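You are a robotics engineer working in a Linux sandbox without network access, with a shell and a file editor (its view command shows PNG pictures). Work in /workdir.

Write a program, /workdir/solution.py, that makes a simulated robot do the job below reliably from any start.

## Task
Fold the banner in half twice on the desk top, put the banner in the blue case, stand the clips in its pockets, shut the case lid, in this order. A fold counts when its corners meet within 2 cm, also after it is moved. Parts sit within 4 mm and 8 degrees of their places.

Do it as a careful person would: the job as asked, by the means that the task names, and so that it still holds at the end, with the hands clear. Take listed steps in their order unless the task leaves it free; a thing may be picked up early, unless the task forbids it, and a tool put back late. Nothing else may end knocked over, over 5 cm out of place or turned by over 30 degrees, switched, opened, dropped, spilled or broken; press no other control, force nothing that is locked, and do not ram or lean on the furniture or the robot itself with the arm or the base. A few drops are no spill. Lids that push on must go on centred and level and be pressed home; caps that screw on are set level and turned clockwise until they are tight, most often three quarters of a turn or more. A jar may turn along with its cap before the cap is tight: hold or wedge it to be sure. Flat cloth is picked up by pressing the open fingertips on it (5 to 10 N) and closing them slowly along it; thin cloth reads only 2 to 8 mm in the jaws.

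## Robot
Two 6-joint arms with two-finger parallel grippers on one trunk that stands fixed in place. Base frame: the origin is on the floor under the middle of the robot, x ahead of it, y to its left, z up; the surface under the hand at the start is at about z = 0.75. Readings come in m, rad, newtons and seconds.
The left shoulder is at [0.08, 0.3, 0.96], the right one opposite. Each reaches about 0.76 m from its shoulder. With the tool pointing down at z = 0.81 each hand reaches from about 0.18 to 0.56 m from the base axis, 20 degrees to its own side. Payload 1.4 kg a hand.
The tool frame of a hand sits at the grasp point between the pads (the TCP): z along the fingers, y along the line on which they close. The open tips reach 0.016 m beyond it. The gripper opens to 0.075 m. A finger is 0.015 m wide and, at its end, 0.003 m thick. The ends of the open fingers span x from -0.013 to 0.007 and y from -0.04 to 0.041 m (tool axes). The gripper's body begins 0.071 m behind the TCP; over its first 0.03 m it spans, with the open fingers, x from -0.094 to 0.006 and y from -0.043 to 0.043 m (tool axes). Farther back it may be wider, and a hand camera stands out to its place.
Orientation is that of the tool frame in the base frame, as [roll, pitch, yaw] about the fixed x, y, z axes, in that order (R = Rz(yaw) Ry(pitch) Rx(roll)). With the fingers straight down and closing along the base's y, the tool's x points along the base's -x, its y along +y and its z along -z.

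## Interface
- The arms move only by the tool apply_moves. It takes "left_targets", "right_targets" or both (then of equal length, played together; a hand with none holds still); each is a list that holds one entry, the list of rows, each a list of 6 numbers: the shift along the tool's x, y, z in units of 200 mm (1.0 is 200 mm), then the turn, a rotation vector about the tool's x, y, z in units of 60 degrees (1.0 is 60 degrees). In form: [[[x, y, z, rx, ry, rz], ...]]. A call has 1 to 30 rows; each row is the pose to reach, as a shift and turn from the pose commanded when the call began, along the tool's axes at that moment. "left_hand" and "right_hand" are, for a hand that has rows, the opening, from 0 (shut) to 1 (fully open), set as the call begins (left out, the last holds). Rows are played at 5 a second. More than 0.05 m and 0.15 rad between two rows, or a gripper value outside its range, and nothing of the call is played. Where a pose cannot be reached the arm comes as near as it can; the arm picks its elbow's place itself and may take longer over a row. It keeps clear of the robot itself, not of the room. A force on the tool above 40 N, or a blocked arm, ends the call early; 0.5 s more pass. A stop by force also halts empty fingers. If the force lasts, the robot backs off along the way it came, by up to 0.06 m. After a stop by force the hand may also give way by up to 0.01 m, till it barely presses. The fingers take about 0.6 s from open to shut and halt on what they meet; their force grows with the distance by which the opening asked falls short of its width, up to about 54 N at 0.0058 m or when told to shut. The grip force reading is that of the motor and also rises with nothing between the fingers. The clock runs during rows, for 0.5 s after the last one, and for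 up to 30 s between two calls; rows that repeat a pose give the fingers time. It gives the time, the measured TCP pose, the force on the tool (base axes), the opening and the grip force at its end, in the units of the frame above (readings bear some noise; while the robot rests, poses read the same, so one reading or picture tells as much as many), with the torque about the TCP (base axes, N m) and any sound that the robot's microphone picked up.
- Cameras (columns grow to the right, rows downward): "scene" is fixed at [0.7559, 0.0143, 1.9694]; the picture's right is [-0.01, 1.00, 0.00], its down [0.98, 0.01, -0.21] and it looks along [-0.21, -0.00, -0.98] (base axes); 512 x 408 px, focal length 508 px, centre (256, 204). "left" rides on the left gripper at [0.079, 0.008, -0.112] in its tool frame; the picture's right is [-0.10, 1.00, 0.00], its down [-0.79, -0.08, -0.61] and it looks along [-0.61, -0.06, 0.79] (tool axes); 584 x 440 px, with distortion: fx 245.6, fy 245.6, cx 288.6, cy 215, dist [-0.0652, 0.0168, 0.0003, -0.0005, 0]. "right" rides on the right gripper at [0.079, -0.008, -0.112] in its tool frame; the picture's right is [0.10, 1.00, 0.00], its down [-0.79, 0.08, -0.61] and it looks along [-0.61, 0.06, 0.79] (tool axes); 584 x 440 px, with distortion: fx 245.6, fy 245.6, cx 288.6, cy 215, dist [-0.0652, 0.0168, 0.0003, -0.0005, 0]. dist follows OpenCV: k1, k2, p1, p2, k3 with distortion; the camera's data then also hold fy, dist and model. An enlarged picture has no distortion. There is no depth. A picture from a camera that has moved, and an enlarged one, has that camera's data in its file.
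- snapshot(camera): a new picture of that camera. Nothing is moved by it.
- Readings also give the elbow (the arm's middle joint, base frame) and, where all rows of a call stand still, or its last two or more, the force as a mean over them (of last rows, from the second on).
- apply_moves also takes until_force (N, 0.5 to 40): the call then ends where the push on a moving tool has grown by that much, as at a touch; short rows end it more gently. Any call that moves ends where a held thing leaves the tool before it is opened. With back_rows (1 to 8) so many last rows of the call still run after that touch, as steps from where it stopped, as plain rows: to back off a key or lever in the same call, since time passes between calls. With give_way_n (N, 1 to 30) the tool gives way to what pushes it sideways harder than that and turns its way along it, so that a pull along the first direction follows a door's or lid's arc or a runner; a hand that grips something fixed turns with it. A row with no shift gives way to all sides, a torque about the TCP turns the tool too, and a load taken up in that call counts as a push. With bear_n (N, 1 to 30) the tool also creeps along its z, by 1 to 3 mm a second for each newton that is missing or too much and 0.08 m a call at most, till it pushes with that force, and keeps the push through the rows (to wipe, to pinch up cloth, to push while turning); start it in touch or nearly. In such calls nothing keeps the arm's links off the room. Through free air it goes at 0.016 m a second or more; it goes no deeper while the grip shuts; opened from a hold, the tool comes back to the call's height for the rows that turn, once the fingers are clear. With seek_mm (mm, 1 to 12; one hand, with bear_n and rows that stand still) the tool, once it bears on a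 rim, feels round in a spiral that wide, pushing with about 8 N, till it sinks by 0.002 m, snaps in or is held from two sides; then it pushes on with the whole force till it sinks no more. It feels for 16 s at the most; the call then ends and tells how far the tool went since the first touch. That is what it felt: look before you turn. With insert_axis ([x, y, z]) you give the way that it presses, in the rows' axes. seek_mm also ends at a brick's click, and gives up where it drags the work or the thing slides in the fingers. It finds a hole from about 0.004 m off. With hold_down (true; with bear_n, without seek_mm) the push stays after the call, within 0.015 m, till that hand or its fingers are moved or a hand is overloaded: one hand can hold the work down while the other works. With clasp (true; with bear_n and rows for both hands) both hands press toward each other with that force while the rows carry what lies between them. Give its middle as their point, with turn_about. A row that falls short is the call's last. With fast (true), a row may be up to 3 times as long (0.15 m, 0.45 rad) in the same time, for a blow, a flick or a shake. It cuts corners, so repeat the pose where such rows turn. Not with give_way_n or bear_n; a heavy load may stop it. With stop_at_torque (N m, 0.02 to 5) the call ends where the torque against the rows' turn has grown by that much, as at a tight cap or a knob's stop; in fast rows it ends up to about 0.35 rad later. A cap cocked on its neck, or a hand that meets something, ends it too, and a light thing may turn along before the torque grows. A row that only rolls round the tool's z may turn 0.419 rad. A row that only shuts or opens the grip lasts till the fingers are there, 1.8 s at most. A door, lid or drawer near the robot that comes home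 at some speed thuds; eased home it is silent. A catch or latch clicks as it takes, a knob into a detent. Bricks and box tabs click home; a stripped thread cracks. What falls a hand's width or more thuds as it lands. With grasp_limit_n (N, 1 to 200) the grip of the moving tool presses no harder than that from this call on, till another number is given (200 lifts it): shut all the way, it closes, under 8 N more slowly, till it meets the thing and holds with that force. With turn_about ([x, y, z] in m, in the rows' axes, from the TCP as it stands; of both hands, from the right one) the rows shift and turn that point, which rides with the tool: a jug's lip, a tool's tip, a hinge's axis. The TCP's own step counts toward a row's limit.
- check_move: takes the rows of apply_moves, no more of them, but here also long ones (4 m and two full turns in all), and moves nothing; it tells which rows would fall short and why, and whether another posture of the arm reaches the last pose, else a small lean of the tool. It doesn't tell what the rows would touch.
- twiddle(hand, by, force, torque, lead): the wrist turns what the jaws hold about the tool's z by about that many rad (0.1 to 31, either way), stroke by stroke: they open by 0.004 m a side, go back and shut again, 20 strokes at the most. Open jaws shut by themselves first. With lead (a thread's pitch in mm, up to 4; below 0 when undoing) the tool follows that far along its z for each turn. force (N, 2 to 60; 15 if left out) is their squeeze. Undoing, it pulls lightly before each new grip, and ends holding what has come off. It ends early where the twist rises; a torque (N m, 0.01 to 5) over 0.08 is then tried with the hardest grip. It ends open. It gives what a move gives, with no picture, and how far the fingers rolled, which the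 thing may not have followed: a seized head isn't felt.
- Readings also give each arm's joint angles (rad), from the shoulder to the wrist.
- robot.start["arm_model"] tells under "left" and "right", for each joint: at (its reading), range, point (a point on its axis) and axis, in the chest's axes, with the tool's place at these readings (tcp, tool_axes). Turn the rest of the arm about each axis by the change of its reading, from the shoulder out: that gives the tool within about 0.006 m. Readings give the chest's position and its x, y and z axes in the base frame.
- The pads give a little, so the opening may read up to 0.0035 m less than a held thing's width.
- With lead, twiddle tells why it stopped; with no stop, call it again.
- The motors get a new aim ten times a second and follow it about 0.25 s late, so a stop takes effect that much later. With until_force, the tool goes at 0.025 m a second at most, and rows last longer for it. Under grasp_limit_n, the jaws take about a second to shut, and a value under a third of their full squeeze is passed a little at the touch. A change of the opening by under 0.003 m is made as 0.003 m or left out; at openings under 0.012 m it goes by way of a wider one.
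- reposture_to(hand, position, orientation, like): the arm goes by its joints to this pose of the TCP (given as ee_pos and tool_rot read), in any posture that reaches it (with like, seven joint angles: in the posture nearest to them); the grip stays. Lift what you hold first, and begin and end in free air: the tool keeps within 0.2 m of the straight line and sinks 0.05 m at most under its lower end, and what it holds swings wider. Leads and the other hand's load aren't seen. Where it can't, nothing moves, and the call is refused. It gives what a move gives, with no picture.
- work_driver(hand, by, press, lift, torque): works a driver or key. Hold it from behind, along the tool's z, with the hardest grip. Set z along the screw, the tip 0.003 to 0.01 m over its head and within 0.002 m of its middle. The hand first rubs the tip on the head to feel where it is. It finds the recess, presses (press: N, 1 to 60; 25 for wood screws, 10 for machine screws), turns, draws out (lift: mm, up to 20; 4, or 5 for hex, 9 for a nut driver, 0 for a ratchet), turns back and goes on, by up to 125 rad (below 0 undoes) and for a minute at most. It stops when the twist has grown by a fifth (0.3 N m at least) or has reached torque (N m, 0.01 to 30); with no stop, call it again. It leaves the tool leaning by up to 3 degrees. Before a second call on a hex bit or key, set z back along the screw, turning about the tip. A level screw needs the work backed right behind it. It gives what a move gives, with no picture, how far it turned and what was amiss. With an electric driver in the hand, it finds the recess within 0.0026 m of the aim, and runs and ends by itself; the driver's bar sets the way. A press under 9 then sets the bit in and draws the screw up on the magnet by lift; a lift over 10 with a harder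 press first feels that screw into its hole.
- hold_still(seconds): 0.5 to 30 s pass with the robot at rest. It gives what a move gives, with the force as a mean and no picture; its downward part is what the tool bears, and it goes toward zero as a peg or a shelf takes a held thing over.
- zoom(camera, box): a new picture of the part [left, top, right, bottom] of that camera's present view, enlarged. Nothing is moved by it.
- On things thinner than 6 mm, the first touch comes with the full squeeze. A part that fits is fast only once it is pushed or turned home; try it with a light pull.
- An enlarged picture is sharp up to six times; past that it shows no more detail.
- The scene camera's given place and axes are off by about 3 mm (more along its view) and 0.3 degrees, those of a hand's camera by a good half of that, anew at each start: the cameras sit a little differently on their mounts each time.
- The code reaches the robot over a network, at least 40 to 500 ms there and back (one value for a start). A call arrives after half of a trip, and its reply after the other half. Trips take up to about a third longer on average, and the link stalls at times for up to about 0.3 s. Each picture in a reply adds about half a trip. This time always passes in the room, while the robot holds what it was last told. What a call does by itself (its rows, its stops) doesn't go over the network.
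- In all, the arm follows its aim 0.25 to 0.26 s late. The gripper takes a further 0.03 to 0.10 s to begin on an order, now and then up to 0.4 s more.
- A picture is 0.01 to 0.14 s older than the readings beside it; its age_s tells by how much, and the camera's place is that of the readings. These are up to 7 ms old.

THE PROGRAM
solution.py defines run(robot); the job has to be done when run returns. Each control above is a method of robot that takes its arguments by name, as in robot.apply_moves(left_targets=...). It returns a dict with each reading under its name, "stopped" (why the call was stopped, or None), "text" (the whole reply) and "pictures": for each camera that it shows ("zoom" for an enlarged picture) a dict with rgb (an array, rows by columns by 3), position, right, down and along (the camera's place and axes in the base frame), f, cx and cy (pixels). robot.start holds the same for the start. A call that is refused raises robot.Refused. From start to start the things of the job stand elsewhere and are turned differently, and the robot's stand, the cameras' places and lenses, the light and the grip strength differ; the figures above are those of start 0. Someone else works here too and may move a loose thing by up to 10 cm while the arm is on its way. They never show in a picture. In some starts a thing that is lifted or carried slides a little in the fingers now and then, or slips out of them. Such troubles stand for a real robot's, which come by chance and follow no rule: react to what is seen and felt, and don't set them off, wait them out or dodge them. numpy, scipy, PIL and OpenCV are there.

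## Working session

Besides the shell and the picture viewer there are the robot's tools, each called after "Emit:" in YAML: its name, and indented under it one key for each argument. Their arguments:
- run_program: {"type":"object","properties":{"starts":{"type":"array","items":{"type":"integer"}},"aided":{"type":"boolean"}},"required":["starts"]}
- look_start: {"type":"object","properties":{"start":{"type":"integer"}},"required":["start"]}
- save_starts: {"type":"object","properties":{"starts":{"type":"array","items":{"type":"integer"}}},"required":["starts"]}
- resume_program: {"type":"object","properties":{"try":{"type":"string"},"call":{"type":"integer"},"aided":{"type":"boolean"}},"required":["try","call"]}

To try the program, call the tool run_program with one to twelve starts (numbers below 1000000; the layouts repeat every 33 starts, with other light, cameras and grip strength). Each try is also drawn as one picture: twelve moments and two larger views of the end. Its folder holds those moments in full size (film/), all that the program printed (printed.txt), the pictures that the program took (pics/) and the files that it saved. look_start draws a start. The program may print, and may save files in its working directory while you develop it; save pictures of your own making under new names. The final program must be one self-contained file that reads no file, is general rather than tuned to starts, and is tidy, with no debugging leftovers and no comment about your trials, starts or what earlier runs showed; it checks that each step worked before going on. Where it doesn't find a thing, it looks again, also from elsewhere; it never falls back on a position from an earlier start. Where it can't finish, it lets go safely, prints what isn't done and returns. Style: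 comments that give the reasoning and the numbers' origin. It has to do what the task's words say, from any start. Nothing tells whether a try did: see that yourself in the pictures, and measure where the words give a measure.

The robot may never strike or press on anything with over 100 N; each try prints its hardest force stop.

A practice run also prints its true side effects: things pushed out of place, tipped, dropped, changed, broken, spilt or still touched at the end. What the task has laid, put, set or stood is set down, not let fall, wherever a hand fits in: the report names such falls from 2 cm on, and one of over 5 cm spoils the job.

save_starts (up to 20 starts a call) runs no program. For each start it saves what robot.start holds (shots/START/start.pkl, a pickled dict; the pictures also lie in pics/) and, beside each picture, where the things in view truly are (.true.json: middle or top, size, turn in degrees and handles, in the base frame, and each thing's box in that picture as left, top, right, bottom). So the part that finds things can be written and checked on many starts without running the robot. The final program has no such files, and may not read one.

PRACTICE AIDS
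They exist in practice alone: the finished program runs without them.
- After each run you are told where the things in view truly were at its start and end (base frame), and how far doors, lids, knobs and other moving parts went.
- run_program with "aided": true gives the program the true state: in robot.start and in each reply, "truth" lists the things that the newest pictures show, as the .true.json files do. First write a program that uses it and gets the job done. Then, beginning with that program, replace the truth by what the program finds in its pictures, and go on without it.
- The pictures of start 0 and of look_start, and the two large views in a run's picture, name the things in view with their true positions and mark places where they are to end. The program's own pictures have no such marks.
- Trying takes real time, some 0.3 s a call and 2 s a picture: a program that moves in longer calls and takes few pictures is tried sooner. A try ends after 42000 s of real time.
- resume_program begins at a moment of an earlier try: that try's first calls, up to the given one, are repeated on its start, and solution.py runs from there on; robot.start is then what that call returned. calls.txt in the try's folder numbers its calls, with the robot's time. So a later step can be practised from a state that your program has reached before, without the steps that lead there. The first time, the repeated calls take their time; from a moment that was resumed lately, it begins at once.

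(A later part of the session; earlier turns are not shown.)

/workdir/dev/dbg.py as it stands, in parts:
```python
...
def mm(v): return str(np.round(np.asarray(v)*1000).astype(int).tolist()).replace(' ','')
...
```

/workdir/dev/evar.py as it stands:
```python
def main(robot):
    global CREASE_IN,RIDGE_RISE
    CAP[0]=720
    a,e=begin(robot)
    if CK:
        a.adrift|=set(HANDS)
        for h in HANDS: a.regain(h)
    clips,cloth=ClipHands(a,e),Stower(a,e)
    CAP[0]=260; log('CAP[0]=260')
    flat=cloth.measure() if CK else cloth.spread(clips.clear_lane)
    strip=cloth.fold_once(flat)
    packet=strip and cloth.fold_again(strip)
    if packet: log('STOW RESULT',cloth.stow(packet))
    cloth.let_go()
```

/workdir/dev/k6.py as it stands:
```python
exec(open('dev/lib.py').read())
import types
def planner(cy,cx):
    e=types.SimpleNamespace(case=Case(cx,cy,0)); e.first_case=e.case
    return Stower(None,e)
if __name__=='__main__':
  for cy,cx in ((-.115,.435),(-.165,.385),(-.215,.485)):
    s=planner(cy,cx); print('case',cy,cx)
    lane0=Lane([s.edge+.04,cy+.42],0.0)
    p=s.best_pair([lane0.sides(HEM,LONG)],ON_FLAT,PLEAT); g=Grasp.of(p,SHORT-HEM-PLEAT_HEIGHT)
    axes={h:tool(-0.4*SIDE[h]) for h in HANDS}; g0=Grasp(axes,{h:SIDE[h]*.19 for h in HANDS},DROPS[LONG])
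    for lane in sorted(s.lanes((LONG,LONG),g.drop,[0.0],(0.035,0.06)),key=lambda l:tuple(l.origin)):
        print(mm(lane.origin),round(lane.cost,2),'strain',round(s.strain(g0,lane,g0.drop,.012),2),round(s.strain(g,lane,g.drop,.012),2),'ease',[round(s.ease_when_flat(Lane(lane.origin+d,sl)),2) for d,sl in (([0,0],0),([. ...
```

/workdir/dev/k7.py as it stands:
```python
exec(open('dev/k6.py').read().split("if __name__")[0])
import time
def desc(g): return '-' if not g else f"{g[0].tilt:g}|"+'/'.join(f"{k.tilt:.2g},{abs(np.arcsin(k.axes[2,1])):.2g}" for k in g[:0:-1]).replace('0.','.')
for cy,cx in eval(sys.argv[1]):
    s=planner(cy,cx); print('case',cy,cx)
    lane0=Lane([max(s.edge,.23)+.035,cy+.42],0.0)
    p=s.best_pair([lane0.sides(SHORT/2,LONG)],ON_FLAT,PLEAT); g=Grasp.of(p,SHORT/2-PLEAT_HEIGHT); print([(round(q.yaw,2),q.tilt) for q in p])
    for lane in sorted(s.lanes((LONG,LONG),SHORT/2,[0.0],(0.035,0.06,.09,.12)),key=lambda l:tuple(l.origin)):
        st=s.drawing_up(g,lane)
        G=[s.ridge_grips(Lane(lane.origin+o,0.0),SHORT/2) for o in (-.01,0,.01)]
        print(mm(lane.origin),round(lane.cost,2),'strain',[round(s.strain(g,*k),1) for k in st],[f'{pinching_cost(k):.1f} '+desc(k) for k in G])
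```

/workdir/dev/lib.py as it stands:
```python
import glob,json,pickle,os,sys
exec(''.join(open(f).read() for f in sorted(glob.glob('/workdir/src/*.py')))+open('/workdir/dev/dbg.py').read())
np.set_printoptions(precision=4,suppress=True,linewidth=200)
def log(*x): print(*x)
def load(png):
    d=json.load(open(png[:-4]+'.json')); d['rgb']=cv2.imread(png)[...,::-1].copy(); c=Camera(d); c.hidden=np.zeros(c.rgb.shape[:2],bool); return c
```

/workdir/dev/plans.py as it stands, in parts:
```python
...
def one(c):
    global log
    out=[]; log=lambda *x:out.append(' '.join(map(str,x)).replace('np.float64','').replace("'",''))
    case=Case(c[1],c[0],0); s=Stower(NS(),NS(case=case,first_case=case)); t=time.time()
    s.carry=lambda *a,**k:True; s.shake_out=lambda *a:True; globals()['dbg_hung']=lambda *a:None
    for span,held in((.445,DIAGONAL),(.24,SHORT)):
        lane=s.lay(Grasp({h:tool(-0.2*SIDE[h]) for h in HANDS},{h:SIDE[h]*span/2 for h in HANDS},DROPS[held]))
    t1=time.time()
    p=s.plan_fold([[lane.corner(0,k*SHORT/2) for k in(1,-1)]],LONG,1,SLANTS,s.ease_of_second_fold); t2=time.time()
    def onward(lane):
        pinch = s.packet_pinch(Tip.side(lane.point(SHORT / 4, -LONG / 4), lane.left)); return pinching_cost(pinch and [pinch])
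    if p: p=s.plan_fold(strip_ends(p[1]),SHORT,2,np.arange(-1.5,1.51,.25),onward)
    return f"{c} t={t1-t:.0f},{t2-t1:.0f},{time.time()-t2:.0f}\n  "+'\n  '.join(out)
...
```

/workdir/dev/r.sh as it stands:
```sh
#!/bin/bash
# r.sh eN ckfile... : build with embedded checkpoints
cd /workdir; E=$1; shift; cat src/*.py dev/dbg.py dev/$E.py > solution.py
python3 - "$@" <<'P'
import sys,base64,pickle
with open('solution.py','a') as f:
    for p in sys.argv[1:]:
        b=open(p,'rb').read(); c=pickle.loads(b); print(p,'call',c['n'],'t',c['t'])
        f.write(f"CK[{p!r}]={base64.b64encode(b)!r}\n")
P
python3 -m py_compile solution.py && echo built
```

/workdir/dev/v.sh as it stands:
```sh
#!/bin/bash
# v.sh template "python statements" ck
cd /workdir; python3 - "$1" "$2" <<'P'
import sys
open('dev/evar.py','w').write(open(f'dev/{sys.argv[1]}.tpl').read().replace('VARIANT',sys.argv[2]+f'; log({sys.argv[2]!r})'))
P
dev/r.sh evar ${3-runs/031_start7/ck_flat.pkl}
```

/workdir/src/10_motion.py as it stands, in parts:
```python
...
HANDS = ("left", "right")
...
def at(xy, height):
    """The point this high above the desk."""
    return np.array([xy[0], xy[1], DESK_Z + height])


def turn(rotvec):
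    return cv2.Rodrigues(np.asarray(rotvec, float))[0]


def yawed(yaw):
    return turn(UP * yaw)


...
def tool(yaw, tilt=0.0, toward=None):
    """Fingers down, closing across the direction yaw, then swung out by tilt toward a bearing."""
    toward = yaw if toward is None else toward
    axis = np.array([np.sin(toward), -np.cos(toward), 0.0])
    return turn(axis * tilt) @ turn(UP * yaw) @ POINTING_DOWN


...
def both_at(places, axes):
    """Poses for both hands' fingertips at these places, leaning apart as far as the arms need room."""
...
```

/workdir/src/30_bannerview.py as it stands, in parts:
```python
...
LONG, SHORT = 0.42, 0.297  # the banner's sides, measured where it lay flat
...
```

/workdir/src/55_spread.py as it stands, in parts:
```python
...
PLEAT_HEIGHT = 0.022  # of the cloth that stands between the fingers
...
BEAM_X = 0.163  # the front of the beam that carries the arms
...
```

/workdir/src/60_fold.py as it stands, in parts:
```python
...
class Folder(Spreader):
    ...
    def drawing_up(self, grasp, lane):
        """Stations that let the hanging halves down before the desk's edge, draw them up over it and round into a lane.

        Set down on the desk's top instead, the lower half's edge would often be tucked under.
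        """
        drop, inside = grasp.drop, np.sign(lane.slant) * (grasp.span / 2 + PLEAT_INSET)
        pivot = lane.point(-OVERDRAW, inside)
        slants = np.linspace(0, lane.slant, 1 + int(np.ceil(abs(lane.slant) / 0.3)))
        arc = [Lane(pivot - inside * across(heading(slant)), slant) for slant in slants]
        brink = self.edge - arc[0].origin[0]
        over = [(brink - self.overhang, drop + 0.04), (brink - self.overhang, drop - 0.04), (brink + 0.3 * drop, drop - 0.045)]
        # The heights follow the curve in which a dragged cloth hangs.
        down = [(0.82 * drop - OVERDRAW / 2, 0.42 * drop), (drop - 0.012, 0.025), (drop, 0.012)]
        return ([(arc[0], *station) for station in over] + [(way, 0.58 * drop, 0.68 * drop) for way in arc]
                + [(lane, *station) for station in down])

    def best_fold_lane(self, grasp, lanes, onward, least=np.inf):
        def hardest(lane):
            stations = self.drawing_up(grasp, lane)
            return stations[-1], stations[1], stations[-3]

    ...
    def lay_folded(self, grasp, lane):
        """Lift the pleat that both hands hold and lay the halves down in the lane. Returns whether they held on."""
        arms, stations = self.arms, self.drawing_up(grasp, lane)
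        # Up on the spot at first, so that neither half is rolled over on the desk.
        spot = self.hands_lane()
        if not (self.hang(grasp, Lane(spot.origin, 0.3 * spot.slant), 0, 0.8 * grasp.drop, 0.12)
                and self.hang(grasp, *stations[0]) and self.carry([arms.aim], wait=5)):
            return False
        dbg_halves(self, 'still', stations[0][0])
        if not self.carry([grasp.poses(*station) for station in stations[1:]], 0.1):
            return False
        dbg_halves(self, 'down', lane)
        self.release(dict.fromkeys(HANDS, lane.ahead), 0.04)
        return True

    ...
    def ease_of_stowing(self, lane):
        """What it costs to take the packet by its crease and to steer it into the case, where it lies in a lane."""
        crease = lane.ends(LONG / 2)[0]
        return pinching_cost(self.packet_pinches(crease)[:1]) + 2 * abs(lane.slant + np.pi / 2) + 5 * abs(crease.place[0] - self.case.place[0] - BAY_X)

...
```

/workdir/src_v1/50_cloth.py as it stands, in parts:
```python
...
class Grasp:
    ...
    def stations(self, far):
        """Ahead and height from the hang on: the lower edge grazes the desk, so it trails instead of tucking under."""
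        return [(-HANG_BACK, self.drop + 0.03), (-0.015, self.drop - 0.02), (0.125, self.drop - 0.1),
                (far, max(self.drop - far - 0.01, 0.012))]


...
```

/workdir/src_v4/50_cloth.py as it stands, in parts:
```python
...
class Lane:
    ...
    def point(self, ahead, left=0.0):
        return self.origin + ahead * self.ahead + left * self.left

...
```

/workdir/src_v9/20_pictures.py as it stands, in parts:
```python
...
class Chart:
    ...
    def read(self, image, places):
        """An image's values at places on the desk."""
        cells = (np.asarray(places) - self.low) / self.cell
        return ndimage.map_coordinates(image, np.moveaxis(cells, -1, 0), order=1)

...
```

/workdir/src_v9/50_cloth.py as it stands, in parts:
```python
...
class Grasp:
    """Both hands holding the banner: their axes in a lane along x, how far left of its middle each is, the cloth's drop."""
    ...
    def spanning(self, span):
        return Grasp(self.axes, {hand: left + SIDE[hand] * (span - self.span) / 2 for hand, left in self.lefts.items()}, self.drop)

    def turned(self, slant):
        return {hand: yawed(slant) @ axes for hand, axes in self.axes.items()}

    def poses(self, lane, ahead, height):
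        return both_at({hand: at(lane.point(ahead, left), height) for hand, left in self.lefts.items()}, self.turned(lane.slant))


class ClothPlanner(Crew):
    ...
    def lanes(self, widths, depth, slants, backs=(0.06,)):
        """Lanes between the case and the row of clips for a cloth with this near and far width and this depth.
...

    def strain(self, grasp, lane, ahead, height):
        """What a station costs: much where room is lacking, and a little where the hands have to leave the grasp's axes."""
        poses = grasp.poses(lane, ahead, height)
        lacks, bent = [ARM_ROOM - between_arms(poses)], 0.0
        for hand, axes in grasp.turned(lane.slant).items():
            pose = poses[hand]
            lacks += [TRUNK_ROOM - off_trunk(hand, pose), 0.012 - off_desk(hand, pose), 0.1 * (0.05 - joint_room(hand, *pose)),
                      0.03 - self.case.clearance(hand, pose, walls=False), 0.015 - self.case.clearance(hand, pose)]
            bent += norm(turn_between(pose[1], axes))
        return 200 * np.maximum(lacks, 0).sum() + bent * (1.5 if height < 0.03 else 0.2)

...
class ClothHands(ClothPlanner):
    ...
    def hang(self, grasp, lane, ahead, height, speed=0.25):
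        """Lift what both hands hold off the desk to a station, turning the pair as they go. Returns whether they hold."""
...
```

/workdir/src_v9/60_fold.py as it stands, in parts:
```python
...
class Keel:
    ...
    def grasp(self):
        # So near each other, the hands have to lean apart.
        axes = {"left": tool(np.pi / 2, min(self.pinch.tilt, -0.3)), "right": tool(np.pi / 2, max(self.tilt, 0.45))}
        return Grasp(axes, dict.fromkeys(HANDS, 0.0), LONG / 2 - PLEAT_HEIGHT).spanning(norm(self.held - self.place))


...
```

```bash
cd /workdir; cat > dev/k8.py <<'EOF'
exec(open('dev/k6.py').read().split("if __name__")[0])
rt,lt=eval(sys.argv[2])
for cy,cx in eval(sys.argv[1]):
    s=planner(cy,cx); print('case',cy,cx)
    axes={"left": tool(np.pi / 2, lt), "right": tool(np.pi / 2, rt)}
    g=Grasp(axes, dict.fromkeys(HANDS, 0.0), LONG / 2 - PLEAT_HEIGHT).spanning(.118)
    out=[]
    for lane in s.lanes((SHORT / 2, SHORT / 2), LONG / 2, np.arange(-1.5, -0.5, 0.15), (0.04, 0.07, 0.1)):
        st=s.drawing_up(g,lane); S=[s.strain(g,*k) for k in st]; e=s.ease_of_stowing(lane)
        out.append((lane.cost+S[-1]+S[1]+S[-3]+e,mm(lane.origin),round(lane.slant,2),round(lane.cost,2),np.round(S,1).tolist(),round(e,2)))
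    out.sort(key=lambda k:k[0])
    for o in out[:5]: print(round(o[0],2),*o[1:])
    for o in [o for o in out if eval(o[1])[1]<1000*cy+480][:4]: print('   near',round(o[0],2),*o[1:])
EOF
python3 dev/k8.py "[(-.315,.435),(-.265,.385),(-.115,.435),(-.515,.435),(-.465,.485)]" "(.75,0)"| sed 's/np.float64//g'; python3 dev/k8.py "[(-.315,.435),(-.265,.385)]" "(.6,-.15)"| sed 's/np.float64//g'
```

```text
case -0.315 0.435
1.7 [434,262] -1.5 0.3 [0.0, 0.0, 0.0, 0.1, 0.1, 0.0, 0.0, 0.1, 0.2, 0.1, 0.3, 0.3] 0.96
1.78 [404,202] -1.5 0.3 [0.0, 0.0, 0.0, 0.0, 0.0, 0.0, 0.0, 0.0, 0.9, 0.0, 0.3, 0.3] 1.1
1.87 [402,269] -1.35 0.27 [0.0, 0.0, 0.0, 0.1, 0.0, 0.0, 0.0, 0.0, 0.1, 0.1, 0.2, 0.3] 1.24
1.88 [402,239] -1.35 0.27 [0.0, 0.0, 0.0, 0.0, 0.0, 0.0, 0.0, 0.0, 0.1, 0.0, 0.3, 0.3] 1.23
1.88 [404,292] -1.5 0.3 [0.0, 0.0, 0.0, 0.1, 0.1, 0.0, 0.0, 0.1, 1.4, 0.1, 0.9, 0.3] 1.13
   near 2.21 [369,150] -1.2 0.24 [0.0, 0.0, 0.0, 0.0, 0.0, 0.0, 0.0, 0.0, 0.0, 0.0, 0.4, 0.4] 1.49
   near 2.37 [364,147] -1.05 0.21 [0.0, 0.0, 0.0, 0.0, 0.0, 0.0, 0.0, 0.0, 0.0, 0.4, 0.4] 1.67
   near 2.49 [364,117] -1.05 0.21 [0.0, 0.0, 0.0, 0.0, 0.0, 0.0, 0.0, 0.0, 0.0, 0.5, 0.5] 1.65
   near 2.77 [358,138] -0.9 0.18 [0.0, 0.0, 0.0, 0.0, 0.0, 0.0, 0.0, 0.0, 0.0, 0.4, 0.4] 2.07
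case -0.265 0.385
1.64 [404,282] -1.5 0.3 [0.0, 0.0, 0.0, 0.1, 0.1, 0.0, 0.0, 0.1, 0.4, 0.1, 0.8, 0.3] 0.9
1.67 [404,222] -1.5 0.3 [0.0, 0.0, 0.0, 0.0, 0.0, 0.0, 0.0, 0.1, 0.2, 0.2, 0.3, 0.3] 0.88
1.74 [404,252] -1.5 0.3 [0.0, 0.0, 0.0, 0.1, 0.0, 0.0, 0.0, 0.1, 0.2, 0.3, 0.2, 0.2] 0.89
1.77 [404,192] -1.5 0.3 [0.1, 0.0, 0.0, 0.0, 0.0, 0.0, 0.0, 0.0, 0.9, 0.2, 0.3, 0.4] 0.87
1.91 [402,259] -1.35 0.27 [0.0, 0.0, 0.0, 0.1, 0.0, 0.0, 0.0, 0.0, 0.1, 0.0, 0.3, 0.3] 1.31
   near 1.77 [404,192] -1.5 0.3 [0.1, 0.0, 0.0, 0.0, 0.0, 0.0, 0.0, 0.0, 0.9, 0.2, 0.3, 0.4] 0.87
   near 2.01 [402,199] -1.35 0.27 [0.1, 0.0, 0.0, 0.0, 0.0, 0.0, 0.0, 0.0, 0.1, 0.0, 0.4, 0.4] 1.29
   near 2.16 [369,200] -1.2 0.24 [0.1, 0.0, 0.0, 0.0, 0.0, 0.0, 0.0, 0.0, 0.0, 0.0, 0.3, 0.3] 1.55
   near 2.2 [369,170] -1.2 0.24 [0.1, 0.0, 0.0, 0.0, 0.0, 0.0, 0.0, 0.0, 0.0, 0.0, 0.3, 0.3] 1.54
case -0.115 0.435
1.97 [434,282] -1.5 0.6 [0.0, 0.0, 0.0, 0.1, 0.1, 0.0, 0.0, 0.1, 1.7, 0.1, 0.8, 0.3] 0.97
2.13 [404,282] -1.5 0.6 [0.0, 0.0, 0.0, 0.1, 0.1, 0.0, 0.0, 0.1, 0.4, 0.1, 0.8, 0.3] 1.13
2.18 [402,289] -1.35 0.57 [0.0, 0.0, 0.0, 0.1, 0.0, 0.0, 0.0, 0.1, 0.2, 0.1, 0.2, 0.2] 1.24
2.19 [402,319] -1.35 0.27 [0.0, 0.0, 0.1, 0.1, 0.1, 0.0, 0.0, 0.1, 0.2, 0.1, 0.3, 0.3] 1.55
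2.43 [369,320] -1.2 0.24 [0.0, 0.0, 0.0, 0.1, 0.0, 0.0, 0.0, 0.0, 0.5, 0.0, 0.3, 0.3] 1.84
   near 1.97 [434,282] -1.5 0.6 [0.0, 0.0, 0.0, 0.1, 0.1, 0.0, 0.0, 0.1, 1.7, 0.1, 0.8, 0.3] 0.97
   near 2.13 [404,282] -1.5 0.6 [0.0, 0.0, 0.0, 0.1, 0.1, 0.0, 0.0, 0.1, 0.4, 0.1, 0.8, 0.3] 1.13
   near 2.18 [402,289] -1.35 0.57 [0.0, 0.0, 0.0, 0.1, 0.0, 0.0, 0.0, 0.1, 0.2, 0.1, 0.2, 0.2] 1.24
   near 2.19 [402,319] -1.35 0.27 [0.0, 0.0, 0.1, 0.1, 0.1, 0.0, 0.0, 0.1, 0.2, 0.1, 0.3, 0.3] 1.55
case -0.515 0.435
1.83 [404,182] -1.5 0.3 [0.0, 0.0, 0.0, 0.0, 0.0, 0.0, 0.0, 0.0, 0.9, 0.0, 0.4, 0.4] 1.09
2.21 [369,160] -1.2 0.24 [0.0, 0.0, 0.0, 0.0, 0.0, 0.0, 0.0, 0.0, 0.0, 0.0, 0.3, 0.4] 1.49
2.27 [369,130] -1.2 0.24 [0.0, 0.0, 0.0, 0.0, 0.0, 0.0, 0.0, 0.0, 0.0, 0.0, 0.5, 0.5] 1.48
2.37 [364,157] -1.05 0.21 [0.0, 0.0, 0.0, 0.0, 0.0, 0.0, 0.0, 0.0, 0.0, 0.4, 0.4] 1.67
2.43 [364,127] -1.05 0.21 [0.0, 0.0, 0.0, 0.0, 0.0, 0.0, 0.0, 0.0, 0.0, 0.4, 0.5] 1.66
   near 3.33 [364,-53] -1.05 0.21 [0.1, 0.1, 0.1, 0.1, 0.0, 0.0, 0.1, 0.1, 0.1, 1.1, 1.1] 1.73
   near 3.43 [369,-80] -1.2 0.24 [0.1, 0.1, 0.1, 0.1, 0.0, 0.0, 0.1, 0.1, 0.1, 0.2, 1.9, 1.4] 1.51
   near 3.56 [364,-83] -1.05 0.21 [0.1, 0.1, 0.1, 0.1, 0.0, 0.0, 0.1, 0.1, 0.1, 1.2, 1.3] 1.74
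   near 3.67 [429,-50] -1.2 0.24 [0.1, 0.1, 0.1, 0.0, 0.0, 0.0, 0.1, 0.1, 0.2, 0.2, 2.0, 1.5] 1.59
case -0.465 0.485
2.0 [424,232] -1.5 0.3 [0.0, 0.0, 0.0, 0.1, 0.0, 0.0, 0.0, 0.1, 0.2, 0.1, 0.3, 0.3] 1.26
3.16 [408,198] -0.9 0.18 [0.0, 0.0, 0.0, 0.0, 0.0, 0.0, 0.0, 0.0, 0.1, 0.5, 0.5] 2.37
3.51 [408,18] -0.9 0.18 [0.1, 0.1, 0.0, 0.0, 0.0, 0.0, 0.1, 0.1, 0.1, 1.0, 1.0] 2.13
3.51 [414,-33] -1.05 0.21 [0.1, 0.1, 0.1, 0.0, 0.0, 0.0, 0.1, 0.1, 0.2, 1.3, 1.3] 1.72
3.63 [401,155] -0.75 0.15 [0.0, 0.0, 0.0, 0.0, 0.0, 0.0, 0.0, 0.1, 0.5, 0.6] 2.78
   near 3.51 [414,-33] -1.05 0.21 [0.1, 0.1, 0.1, 0.0, 0.0, 0.0, 0.1, 0.1, 0.2, 1.3, 1.3] 1.72
   near 3.68 [408,-12] -0.9 0.18 [0.1, 0.1, 0.0, 0.0, 0.0, 0.0, 0.1, 0.1, 0.1, 1.1, 1.1] 2.14
   near 3.85 [401,5] -0.75 0.15 [0.1, 0.1, 0.0, 0.0, 0.0, 0.0, 0.1, 0.1, 0.9, 1.0] 2.53
   near 3.87 [419,-60] -1.2 0.54 [0.1, 0.1, 0.1, 0.0, 0.0, 0.0, 0.1, 0.1, 0.2, 0.2, 2.0, 1.5] 1.5
case -0.315 0.435
1.95 [404,232] -1.5 0.3 [0.0, 0.0, 0.0, 0.1, 0.0, 0.0, 0.0, 0.1, 0.2, 0.1, 0.4, 0.4] 1.11
2.03 [402,269] -1.35 0.27 [0.1, 0.0, 0.0, 0.1, 0.1, 0.0, 0.0, 0.1, 0.2, 0.1, 0.3, 0.4] 1.24
2.04 [372,239] -1.35 0.27 [0.0, 0.0, 0.0, 0.1, 0.0, 0.0, 0.0, 0.0, 1.7, 0.0, 0.3, 0.3] 1.39
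2.09 [372,209] -1.35 0.27 [0.1, 0.0, 0.0, 0.0, 0.0, 0.0, 0.0, 0.0, 1.7, 0.0, 0.4, 0.4] 1.38
2.09 [404,262] -1.5 0.3 [0.1, 0.0, 0.0, 0.1, 0.1, 0.0, 0.0, 0.1, 3.0, 0.3, 0.3, 0.3] 1.12
   near 2.39 [369,150] -1.2 0.24 [0.0, 0.0, 0.0, 0.0, 0.0, 0.0, 0.0, 0.0, 0.0, 0.1, 0.5, 0.6] 1.49
   near 2.46 [369,120] -1.2 0.24 [0.0, 0.0, 0.0, 0.0, 0.0, 0.0, 0.0, 0.0, 0.0, 0.1, 0.6, 0.6] 1.48
   near 2.49 [372,149] -1.35 0.27 [0.0, 0.0, 0.0, 0.0, 0.0, 0.0, 0.0, 0.0, 0.0, 0.1, 0.5, 0.8] 1.36
   near 2.54 [402,149] -1.35 0.27 [0.0, 0.0, 0.0, 0.0, 0.0, 0.0, 0.0, 0.1, 0.1, 0.1, 0.9, 0.9] 1.2
case -0.265 0.385
1.82 [372,229] -1.35 0.27 [0.1, 0.0, 0.0, 0.1, 0.0, 0.0, 0.0, 0.0, 1.7, 0.0, 0.3, 0.3] 1.16
1.86 [404,252] -1.5 0.3 [0.1, 0.0, 0.0, 0.1, 0.1, 0.0, 0.0, 0.1, 1.9, 0.3, 0.3, 0.3] 0.89
1.92 [404,282] -1.5 0.3 [0.1, 0.0, 0.0, 0.1, 0.1, 0.1, 0.1, 0.2, 5.1, 0.2, 0.7, 0.5] 0.9
1.93 [372,199] -1.35 0.27 [0.1, 0.0, 0.0, 0.0, 0.0, 0.0, 0.0, 0.0, 0.1, 0.0, 0.4, 0.4] 1.15
1.97 [404,222] -1.5 0.3 [0.1, 0.0, 0.0, 0.1, 0.0, 0.0, 0.0, 0.1, 0.7, 0.1, 0.4, 0.6] 0.88
   near 1.93 [372,199] -1.35 0.27 [0.1, 0.0, 0.0, 0.0, 0.0, 0.0, 0.0, 0.0, 0.1, 0.0, 0.4, 0.4] 1.15
   near 1.99 [372,169] -1.35 0.27 [0.1, 0.0, 0.0, 0.0, 0.0, 0.0, 0.0, 0.0, 0.0, 0.0, 0.4, 0.5] 1.14
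   near 2.01 [404,192] -1.5 0.3 [0.1, 0.0, 0.0, 0.1, 0.0, 0.0, 0.0, 0.1, 1.1, 0.1, 0.7, 0.7] 0.87
   near 2.31 [369,200] -1.2 0.24 [0.1, 0.0, 0.0, 0.0, 0.0, 0.0, 0.0, 0.0, 0.0, 0.0, 0.4, 0.4] 1.55
```

```bash
cd /workdir; python3 - <<'EOF'
p='/workdir/src/50_cloth.py'; s=open(p).read()
s=s.replace('''    def turned(self, slant):
        return {hand: yawed(slant) @ axes for hand, axes in self.axes.items()}

    def poses(self, lane, ahead, height):
        return both_at({hand: at(lane.point(ahead, left), height) for hand, left in self.lefts.items()}, self.turned(lane.slant))
''','''    def turned(self, slant, lean):
        return {hand: yawed(slant) @ turn([0, lean, 0]) @ axes for hand, axes in self.axes.items()}

    def poses(self, lane, ahead, height, lean=0.0):
        """The hands' poses at a station: this far along a lane and above the desk, the wrists leaning ahead by so much."""
        return both_at({hand: at(lane.point(ahead, left), height) for hand, left in self.lefts.items()}, self.turned(lane.slant, lean))
''')
s=s.replace('''    def strain(self, grasp, lane, ahead, height):''','''    def strain(self, grasp, lane, ahead, height, lean=0.0):''').replace("poses = grasp.poses(lane, ahead, height)\n        lacks","poses = grasp.poses(lane, ahead, height, lean)\n        lacks").replace("grasp.turned(lane.slant).items()","grasp.turned(lane.slant, lean).items()")
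open(p,'w').write(s)
p='/workdir/src/60_fold.py'; s=open(p).read()
s=s.replace('''        over = [(brink - self.overhang, drop + 0.04), (brink - self.overhang, drop - 0.04), (brink + 0.3 * drop, drop - 0.045)]
''','''        # Where the gap before the desk is narrow, the hands lean away from the robot's beam.
        lean = 10 * max(0.0, BEAM_X + 0.045 - self.edge + self.overhang)
        over = [(brink - self.overhang, drop + 0.04, lean), (brink - self.overhang, drop - 0.04, lean), (brink + 0.3 * drop, drop - 0.045)]
''').replace("return stations[-1], stations[1], stations[-3]","return stations[-1], stations[-3], stations[-4]")
s=s.replace("self.hang(grasp, *stations[0]) and","self.hang(grasp, *stations[0][:3]) and")
open(p,'w').write(s)
EOF
python3 dev/k7.py "[(-.115,.435),(-.515,.435),(-.465,.485),(-.215,.485)]" | sed 's/np.float64//g'
```

```text
case -0.115 0.435
[((1.57), 0), ((1.57), 0.45)]
[295,248] 0.66 strain [(0.0), (6.1), (0.0), (0.0), (0.0), (0.0), (0.0)] ['2.0 0|-.3,.45/0,.45', '1.9 0|-.3,.3/.15,.45', '1.8 0|-.3,.15/.3,.45']
[295,278] 0.3 strain [(0.0), (3.8), (0.0), (0.0), (0.0), (0.0), (0.0)] ['2.2 0|-.3,.3/0,.6', '2.1 0|-.3,.15/.15,.6', '2.0 0|-.3,0/.3,.6']
[295,308] 0.0 strain [(0.0), (3.8), (0.0), (0.0), (0.0), (0.0), (0.0)] ['10.0 -', '10.0 -', '10.0 -']
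[295,338] 0.0 strain [(0.0), (3.8), (0.0), (0.0), (0.0), (0.0), (0.0)] ['10.0 -', '10.0 -', '10.0 -']
[295,368] 0.0 strain [(0.0), (3.8), (0.0), (0.0), (0.0), (0.1), (0.1)] ['10.0 -', '10.0 -', '10.0 -']
[320,248] 0.66 strain [(0.0), (6.1), (0.0), (0.0), (0.0), (0.0), (0.0)] ['1.7 0|-.15,.6/.3,.3', '1.8 0|-.15,.6/.45,.3', '1.5 0|-.15,.3/.6,.3']
[320,278] 0.3 strain [(0.0), (3.8), (0.0), (0.0), (0.0), (0.0), (0.0)] ['1.9 0|-.3,.3/.3,.45', '2.1 0|-.15,.45/.45,.45', '1.8 0|-.15,.15/.6,.45']
[320,308] 0.0 strain [(0.0), (3.8), (0.0), (0.0), (0.0), (0.0), (0.0)] ['2.0 0|-.3,0/.3,.6', '2.3 0|-.15,.3/.45,.6', '2.1 0|-.15,0/.6,.6']
[320,338] 0.0 strain [(0.0), (3.8), (0.0), (0.0), (0.0), (0.1), (0.1)] ['10.0 -', '10.0 -', '10.0 -']
[320,368] 0.0 strain [(0.0), (3.8), (0.0), (0.0), (0.0), (0.2), (0.2)] ['10.0 -', '10.0 -', '10.0 -']
[350,248] 0.66 strain [(0.0), (6.1), (0.0), (0.0), (0.0), (0.0), (0.0)] ['1.4 0|0,.6/.75,.15', '1.7 0|0,.45/.75,.3', '1.7 0|0,.45/.75,.3']
[350,278] 0.3 strain [(0.0), (3.8), (0.0), (0.0), (0.0), (0.0), (0.0)] ['1.7 0|0,.45/.75,.3', '1.9 0|-.15,.15/.75,.45', '2.0 0|0,.3/.75,.45']
[350,308] 0.0 strain [(0.0), (3.8), (0.0), (0.0), (0.0), (0.1), (0.1)] ['1.9 0|-.15,.15/.75,.45', '2.1 0|-.15,0/.6,.6', '2.3 0|0,.15/.75,.6']
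[350,338] 0.0 strain [(0.0), (3.8), (0.0), (0.0), (0.0), (0.2), (1.6)] ['2.2 0|-.15,0/.75,.6', '10.0 -', '10.0 -']
[350,368] 0.0 strain [(0.0), (3.8), (0.0), (0.0), (0.0), (0.3), (1.8)] ['10.0 -', '10.0 -', '10.0 -']
[380,248] 0.66 strain [(0.0), (6.1), (0.0), (0.0), (0.0), (0.1), (2.2)] ['1.7 0|0,.45/.75,.3', '1.7 0|0,.45/.75,.3', '2.0 0|0,.3/.75,.45']
[380,278] 0.3 strain [(0.0), (3.8), (0.0), (0.0), (0.0), (0.1), (0.5)] ['2.0 0|0,.3/.75,.45', '2.0 0|0,.3/.75,.45', '2.3 0|0,.15/.75,.6']
[380,308] 0.0 strain [(0.0), (3.8), (0.0), (0.0), (0.0), (0.2), (1.4)] ['2.3 0|0,.15/.75,.6', '2.3 0|0,.15/.75,.6', '10.0 -']
[380,338] 0.0 strain [(0.0), (3.8), (0.0), (0.0), (0.0), (0.8), (3.4)] ['10.0 -', '10.0 -', '10.0 -']
[380,368] 0.0 strain [(0.0), (3.8), (0.0), (0.0), (0.0), (1.7), (3.6)] ['10.0 -', '10.0 -', '10.0 -']
case -0.515 0.435
[((-1.57), 0), ((-1.57), 0)]
[295,-152] 0.66 strain [(0.0), (9.0), (0.0), (0.0), (0.0), (0.4), (2.2)] ['4.1 0.75|0,.6/0,.6', '3.8 0.75|0,.75/.15,.45', '3.1 0.6|0,.75/.3,.3']
[295,-122] 0.3 strain [(0.0), (9.0), (0.0), (0.0), (0.0), (0.0), (0.0)] ['3.8 0.6|0,.6/0,.6', '3.2 0.45|0,.75/.15,.45', '2.8 0.45|0,.75/.3,.3']
[295,-92] 0.0 strain [(0.0), (9.0), (0.0), (0.0), (0.0), (0.0), (0.0)] ['3.5 0.45|0,.6/0,.6', '3.1 0.45|-.15,.6/.15,.45', '2.7 0.45|-.15,.6/.3,.3']
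[295,-62] 0.0 strain [(0.0), (9.0), (0.0), (0.0), (0.0), (0.0), (0.0)] ['3.2 0.3|0,.6/0,.6', '2.8 0.3|-.15,.6/.15,.45', '2.4 0.3|-.15,.6/.3,.3']
[295,-32] 0.0 strain [(0.0), (8.7), (0.0), (0.0), (0.0), (0.0), (0.0)] ['2.8 0.15|0,.6/0,.6', '2.5 0.15|-.15,.6/.15,.45', '2.1 0.15|-.15,.6/.3,.3']
[320,-152] 0.66 strain [(0.0), (9.0), (0.0), (0.0), (0.0), (0.4), (2.2)] ['3.4 0.75|0,.75/.3,.3', '3.4 0.75|0,.75/.3,.3', '3.1 0.75|0,.75/.6,.15']
[320,-122] 0.3 strain [(0.0), (9.0), (0.0), (0.0), (0.0), (0.0), (0.0)] ['3.1 0.6|0,.75/.3,.3', '3.1 0.6|0,.75/.3,.3', '2.8 0.6|0,.75/.6,.15']
[320,-92] 0.0 strain [(0.0), (9.0), (0.0), (0.0), (0.0), (0.0), (0.0)] ['2.8 0.45|0,.75/.3,.3', '2.8 0.45|0,.75/.3,.3', '2.5 0.45|0,.75/.6,.15']
[320,-62] 0.0 strain [(0.0), (9.0), (0.0), (0.0), (0.0), (0.0), (0.0)] ['2.4 0.3|-.15,.6/.3,.3', '2.5 0.3|0,.75/.3,.3', '2.2 0.3|0,.75/.6,.15']
[320,-32] 0.0 strain [(0.0), (8.7), (0.0), (0.0), (0.0), (0.0), (0.0)] ['2.4 0.3|-.15,.6/.3,.3', '2.4 0.3|-.15,.6/.3,.3', '1.6 0.3|-.15,.6/.6,0']
[350,-152] 0.66 strain [(0.0), (9.0), (0.0), (0.0), (0.0), (0.4), (2.8)] ['10.0 -', '10.0 -', '10.0 -']
[350,-122] 0.3 strain [(0.0), (9.0), (0.0), (0.0), (0.0), (0.0), (0.1)] ['2.7 0.75|0,.75/.75,0', '3.7 0.75|.15,.75/.75,.3', '3.7 0.75|.15,.75/.75,.3']
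[350,-92] 0.0 strain [(0.0), (9.0), (0.0), (0.0), (0.0), (0.0), (0.0)] ['2.4 0.6|0,.75/.75,0', '2.4 0.6|0,.75/.75,0', '2.4 0.6|0,.75/.75,0']
[350,-62] 0.0 strain [(0.0), (9.0), (0.0), (0.0), (0.0), (0.0), (0.0)] ['2.1 0.45|0,.75/.75,0', '2.1 0.45|0,.75/.75,0', '2.1 0.45|0,.75/.75,0']
[350,-32] 0.0 strain [(0.0), (8.7), (0.0), (0.0), (0.0), (0.0), (0.0)] ['1.8 0.3|0,.75/.75,0', '1.8 0.3|0,.75/.75,0', '2.1 0.45|0,.75/.75,0']
[380,-152] 0.66 strain [(0.0), (9.0), (0.0), (0.0), (0.0), (4.0), (10.0)] ['10.0 -', '10.0 -', '10.0 -']
[380,-122] 0.3 strain [(0.0), (9.0), (0.0), (0.0), (0.0), (2.8), (8.0)] ['10.0 -', '3.7 0.75|.15,.75/.75,.3', '3.7 0.75|.15,.75/.75,.3']
[380,-92] 0.0 strain [(0.0), (9.0), (0.0), (0.0), (0.0), (0.0), (1.0)] ['3.7 0.75|.15,.75/.75,.3', '3.6 0.75|.15,.75/.75,.3', '3.6 0.75|.15,.75/.75,.3']
[380,-62] 0.0 strain [(0.0), (9.0), (0.0), (0.0), (0.0), (0.0), (0.0)] ['2.4 0.6|0,.75/.75,0', '3.3 0.6|.15,.75/.75,.3', '3.3 0.6|.15,.75/.75,.3']
[380,-32] 0.0 strain [(0.0), (8.7), (0.0), (0.0), (0.0), (0.0), (0.0)] ['2.1 0.45|0,.75/.75,0', '2.1 0.45|0,.75/.75,0', '3.0 0.45|.15,.75/.75,.3']
case -0.465 0.485
[((-1.57), 0), ((1.57), 0)]
[345,-102] 0.66 strain [(0.0), (0.0), (0.0), (0.0), (0.0), (0.0), (0.0)] ['2.4 0.6|0,.75/.75,0', '2.4 0.6|0,.75/.75,0', '2.4 0.6|0,.75/.75,0']
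[345,-72] 0.3 strain [(0.0), (0.0), (0.0), (0.0), (0.0), (0.0), (0.0)] ['2.1 0.45|0,.75/.75,0', '2.1 0.45|0,.75/.75,0', '2.1 0.45|0,.75/.75,0']
[345,-42] 0.0 strain [(0.0), (0.0), (0.0), (0.0), (0.0), (0.0), (0.0)] ['2.1 0.45|0,.75/.75,0', '2.1 0.45|0,.75/.75,0', '2.1 0.45|0,.75/.75,0']
[345,-12] 0.0 strain [(0.0), (0.0), (0.0), (0.0), (0.0), (0.0), (0.0)] ['1.8 0.3|0,.75/.75,0', '1.8 0.3|0,.75/.75,0', '1.8 0.3|0,.75/.75,0']
[345,18] 0.0 strain [(0.0), (0.0), (0.0), (0.0), (0.0), (0.0), (0.0)] ['1.3 0.15|-.15,.6/.6,0', '1.3 0.15|-.15,.6/.6,0', '1.8 0.3|0,.75/.75,0']
[370,-102] 0.66 strain [(0.0), (0.0), (0.0), (0.0), (0.0), (0.0), (0.0)] ['3.7 0.75|.15,.75/.75,.3', '3.7 0.75|.15,.75/.75,.3', '3.6 0.75|.15,.75/.75,.3']
[370,-72] 0.3 strain [(0.0), (0.0), (0.0), (0.0), (0.0), (0.0), (0.0)] ['2.4 0.6|0,.75/.75,0', '2.4 0.6|0,.75/.75,0', '3.3 0.6|.15,.75/.75,.3']
[370,-42] 0.0 strain [(0.0), (0.0), (0.0), (0.0), (0.0), (0.0), (0.0)] ['2.1 0.45|0,.75/.75,0', '2.1 0.45|0,.75/.75,0', '2.1 0.45|0,.75/.75,0']
[370,-12] 0.0 strain [(0.0), (0.0), (0.0), (0.0), (0.0), (0.0), (0.0)] ['2.1 0.45|0,.75/.75,0', '2.1 0.45|0,.75/.75,0', '2.1 0.45|0,.75/.75,0']
[370,18] 0.0 strain [(0.0), (0.0), (0.0), (0.0), (0.0), (0.0), (0.0)] ['1.8 0.3|0,.75/.75,0', '1.8 0.3|0,.75/.75,0', '1.8 0.3|0,.75/.75,0']
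[400,-102] 0.66 strain [(0.0), (0.0), (0.0), (0.0), (0.0), (0.1), (0.1)] ['3.7 0.75|.15,.75/.75,.3', '10.0 -', '10.0 -']
[400,-72] 0.3 strain [(0.0), (0.0), (0.0), (0.0), (0.0), (0.0), (0.0)] ['3.6 0.75|.15,.75/.75,.3', '3.6 0.75|.15,.75/.75,.3', '3.6 0.75|.15,.75/.75,.3']
[400,-42] 0.0 strain [(0.0), (0.0), (0.0), (0.0), (0.0), (0.0), (0.0)] ['3.3 0.6|.15,.75/.75,.3', '3.3 0.6|.15,.75/.75,.3', '3.3 0.6|.15,.75/.75,.3']
[400,-12] 0.0 strain [(0.0), (0.0), (0.0), (0.0), (0.0), (0.0), (0.0)] ['3.0 0.45|.15,.75/.75,.3', '3.0 0.45|.15,.75/.75,.3', '3.0 0.45|.15,.75/.75,.3']
[400,18] 0.0 strain [(0.0), (0.0), (0.0), (0.0), (0.0), (0.0), (0.0)] ['2.1 0.45|0,.75/.75,0', '3.0 0.45|.15,.75/.75,.3', '3.0 0.45|.15,.75/.75,.3']
[430,-102] 0.66 strain [(0.0), (0.0), (0.0), (0.0), (0.0), (0.2), (0.2)] ['10.0 -', '10.0 -', '10.0 -']
[430,-72] 0.3 strain [(0.0), (0.0), (0.0), (0.0), (0.0), (0.1), (0.2)] ['10.0 -', '10.0 -', '10.0 -']
[430,-42] 0.0 strain [(0.0), (0.0), (0.0), (0.0), (0.0), (0.1), (0.1)] ['10.0 -', '10.0 -', '10.0 -']
[430,-12] 0.0 strain [(0.0), (0.0), (0.0), (0.0), (0.0), (0.0), (0.1)] ['3.3 0.6|.15,.75/.75,.3', '3.3 0.6|.15,.75/.75,.3', '10.0 -']
[430,18] 0.0 strain [(0.0), (0.0), (0.0), (0.0), (0.0), (0.0), (0.1)] ['3.0 0.45|.15,.75/.75,.3', '3.3 0.6|.15,.75/.75,.3', '3.3 0.6|.15,.75/.75,.3']
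case -0.215 0.485
[((1.57), 0), ((1.57), 0.3)]
[345,148] 0.66 strain [(0.0), (0.0), (0.0), (0.0), (0.0), (0.0), (0.0)] ['0.7 0|-.15,.3/.75,0', '0.9 0|-.15,.45/.75,0', '1.1 0|0,.75/.75,0']
[345,178] 0.3 strain [(0.0), (0.0), (0.0), (0.0), (0.0), (0.0), (0.0)] ['0.6 0|-.15,.15/.75,0', '0.9 0|-.15,.45/.75,0', '1.1 0|0,.75/.75,0']
[345,208] 0.0 strain [(0.0), (0.0), (0.0), (0.0), (0.0), (0.0), (0.0)] ['0.9 0|-.15,.45/.75,0', '1.2 0|-.15,.3/.75,.15', '1.4 0|0,.6/.75,.15']
[345,238] 0.0 strain [(0.0), (0.0), (0.0), (0.0), (0.0), (0.0), (0.0)] ['1.1 0|-.15,.3/.75,.15', '1.4 0|-.15,.15/.75,.3', '1.7 0|0,.45/.75,.3']
[345,268] 0.0 strain [(0.0), (0.0), (0.0), (0.0), (0.0), (0.1), (0.1)] ['1.4 0|-.15,.15/.75,.3', '1.7 0|0,.45/.75,.3', '2.0 0|0,.3/.75,.45']
[370,148] 0.66 strain [(0.0), (0.0), (0.0), (0.0), (0.0), (0.0), (0.0)] ['1.1 0|0,.75/.75,0', '1.1 0|0,.75/.75,0', '1.4 0.15|0,.75/.75,0']
[370,178] 0.3 strain [(0.0), (0.0), (0.0), (0.0), (0.0), (0.0), (0.0)] ['1.1 0|0,.75/.75,0', '1.1 0|0,.75/.75,0', '1.4 0|0,.6/.75,.15']
[370,208] 0.0 strain [(0.0), (0.0), (0.0), (0.0), (0.0), (0.0), (0.0)] ['1.1 0|0,.75/.75,0', '1.4 0|0,.6/.75,.15', '1.4 0|0,.6/.75,.15']
[370,238] 0.0 strain [(0.0), (0.0), (0.0), (0.0), (0.0), (0.1), (0.1)] ['1.4 0|0,.6/.75,.15', '1.7 0|0,.45/.75,.3', '1.7 0|0,.45/.75,.3']
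[370,268] 0.0 strain [(0.0), (0.0), (0.0), (0.0), (0.0), (0.2), (0.2)] ['1.7 0|0,.45/.75,.3', '2.0 0|0,.3/.75,.45', '2.0 0|0,.3/.75,.45']
[400,148] 0.66 strain [(0.0), (0.0), (0.0), (0.0), (0.0), (0.0), (0.0)] ['1.4 0.15|0,.75/.75,0', '1.7 0.15|0,.6/.75,.15', '2.4 0.15|.15,.75/.75,.3']
[400,178] 0.3 strain [(0.0), (0.0), (0.0), (0.0), (0.0), (0.1), (0.1)] ['1.7 0.15|0,.6/.75,.15', '1.8 0.15|0,.75/.6,.15', '2.4 0.15|.15,.75/.75,.3']
[400,208] 0.0 strain [(0.0), (0.0), (0.0), (0.0), (0.0), (0.1), (0.2)] ['1.7 0.15|0,.6/.75,.15', '2.3 0.15|.15,.75/.75,.3', '2.3 0.15|.15,.75/.75,.3']
[400,238] 0.0 strain [(0.0), (0.0), (0.0), (0.0), (0.0), (0.2), (0.2)] ['2.0 0.15|0,.45/.75,.3', '2.3 0.15|.15,.75/.75,.3', '2.6 0.15|.15,.6/.75,.45']
[400,268] 0.0 strain [(0.0), (0.0), (0.0), (0.0), (0.0), (0.3), (0.4)] ['2.0 0|0,.3/.75,.45', '2.6 0.15|.15,.6/.75,.45', '2.9 0.15|.15,.45/.75,.6']
[430,148] 0.66 strain [(0.0), (0.0), (0.0), (0.0), (0.0), (0.1), (0.2)] ['2.7 0.3|.15,.75/.75,.3', '2.7 0.3|.15,.75/.75,.3', '2.7 0.3|.15,.75/.75,.3']
[430,178] 0.3 strain [(0.0), (0.0), (0.0), (0.0), (0.0), (0.2), (0.2)] ['2.7 0.3|.15,.75/.75,.3', '2.7 0.3|.15,.75/.75,.3', '2.7 0.3|.15,.75/.75,.3']
[430,208] 0.0 strain [(0.0), (0.0), (0.0), (0.0), (0.0), (0.2), (0.3)] ['2.3 0.15|.15,.75/.75,.3', '2.6 0.3|.15,.75/.75,.3', '10.0 -']
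[430,238] 0.0 strain [(0.0), (0.0), (0.0), (0.0), (0.0), (0.4), (0.5)] ['2.3 0.15|.15,.75/.75,.3', '2.9 0.3|.15,.6/.75,.45', '10.0 -']
[430,268] 0.0 strain [(0.0), (0.0), (0.0), (0.0), (0.0), (0.5), (0.6)] ['2.6 0.15|.15,.6/.75,.45', '2.9 0.15|.15,.45/.75,.6', '10.0 -']
```

```bash
cd /workdir; dev/v.sh e25 "CAP[0]=520"
```

```text
runs/031_start7/ck_flat.pkl call 381 t 614.2
built
```

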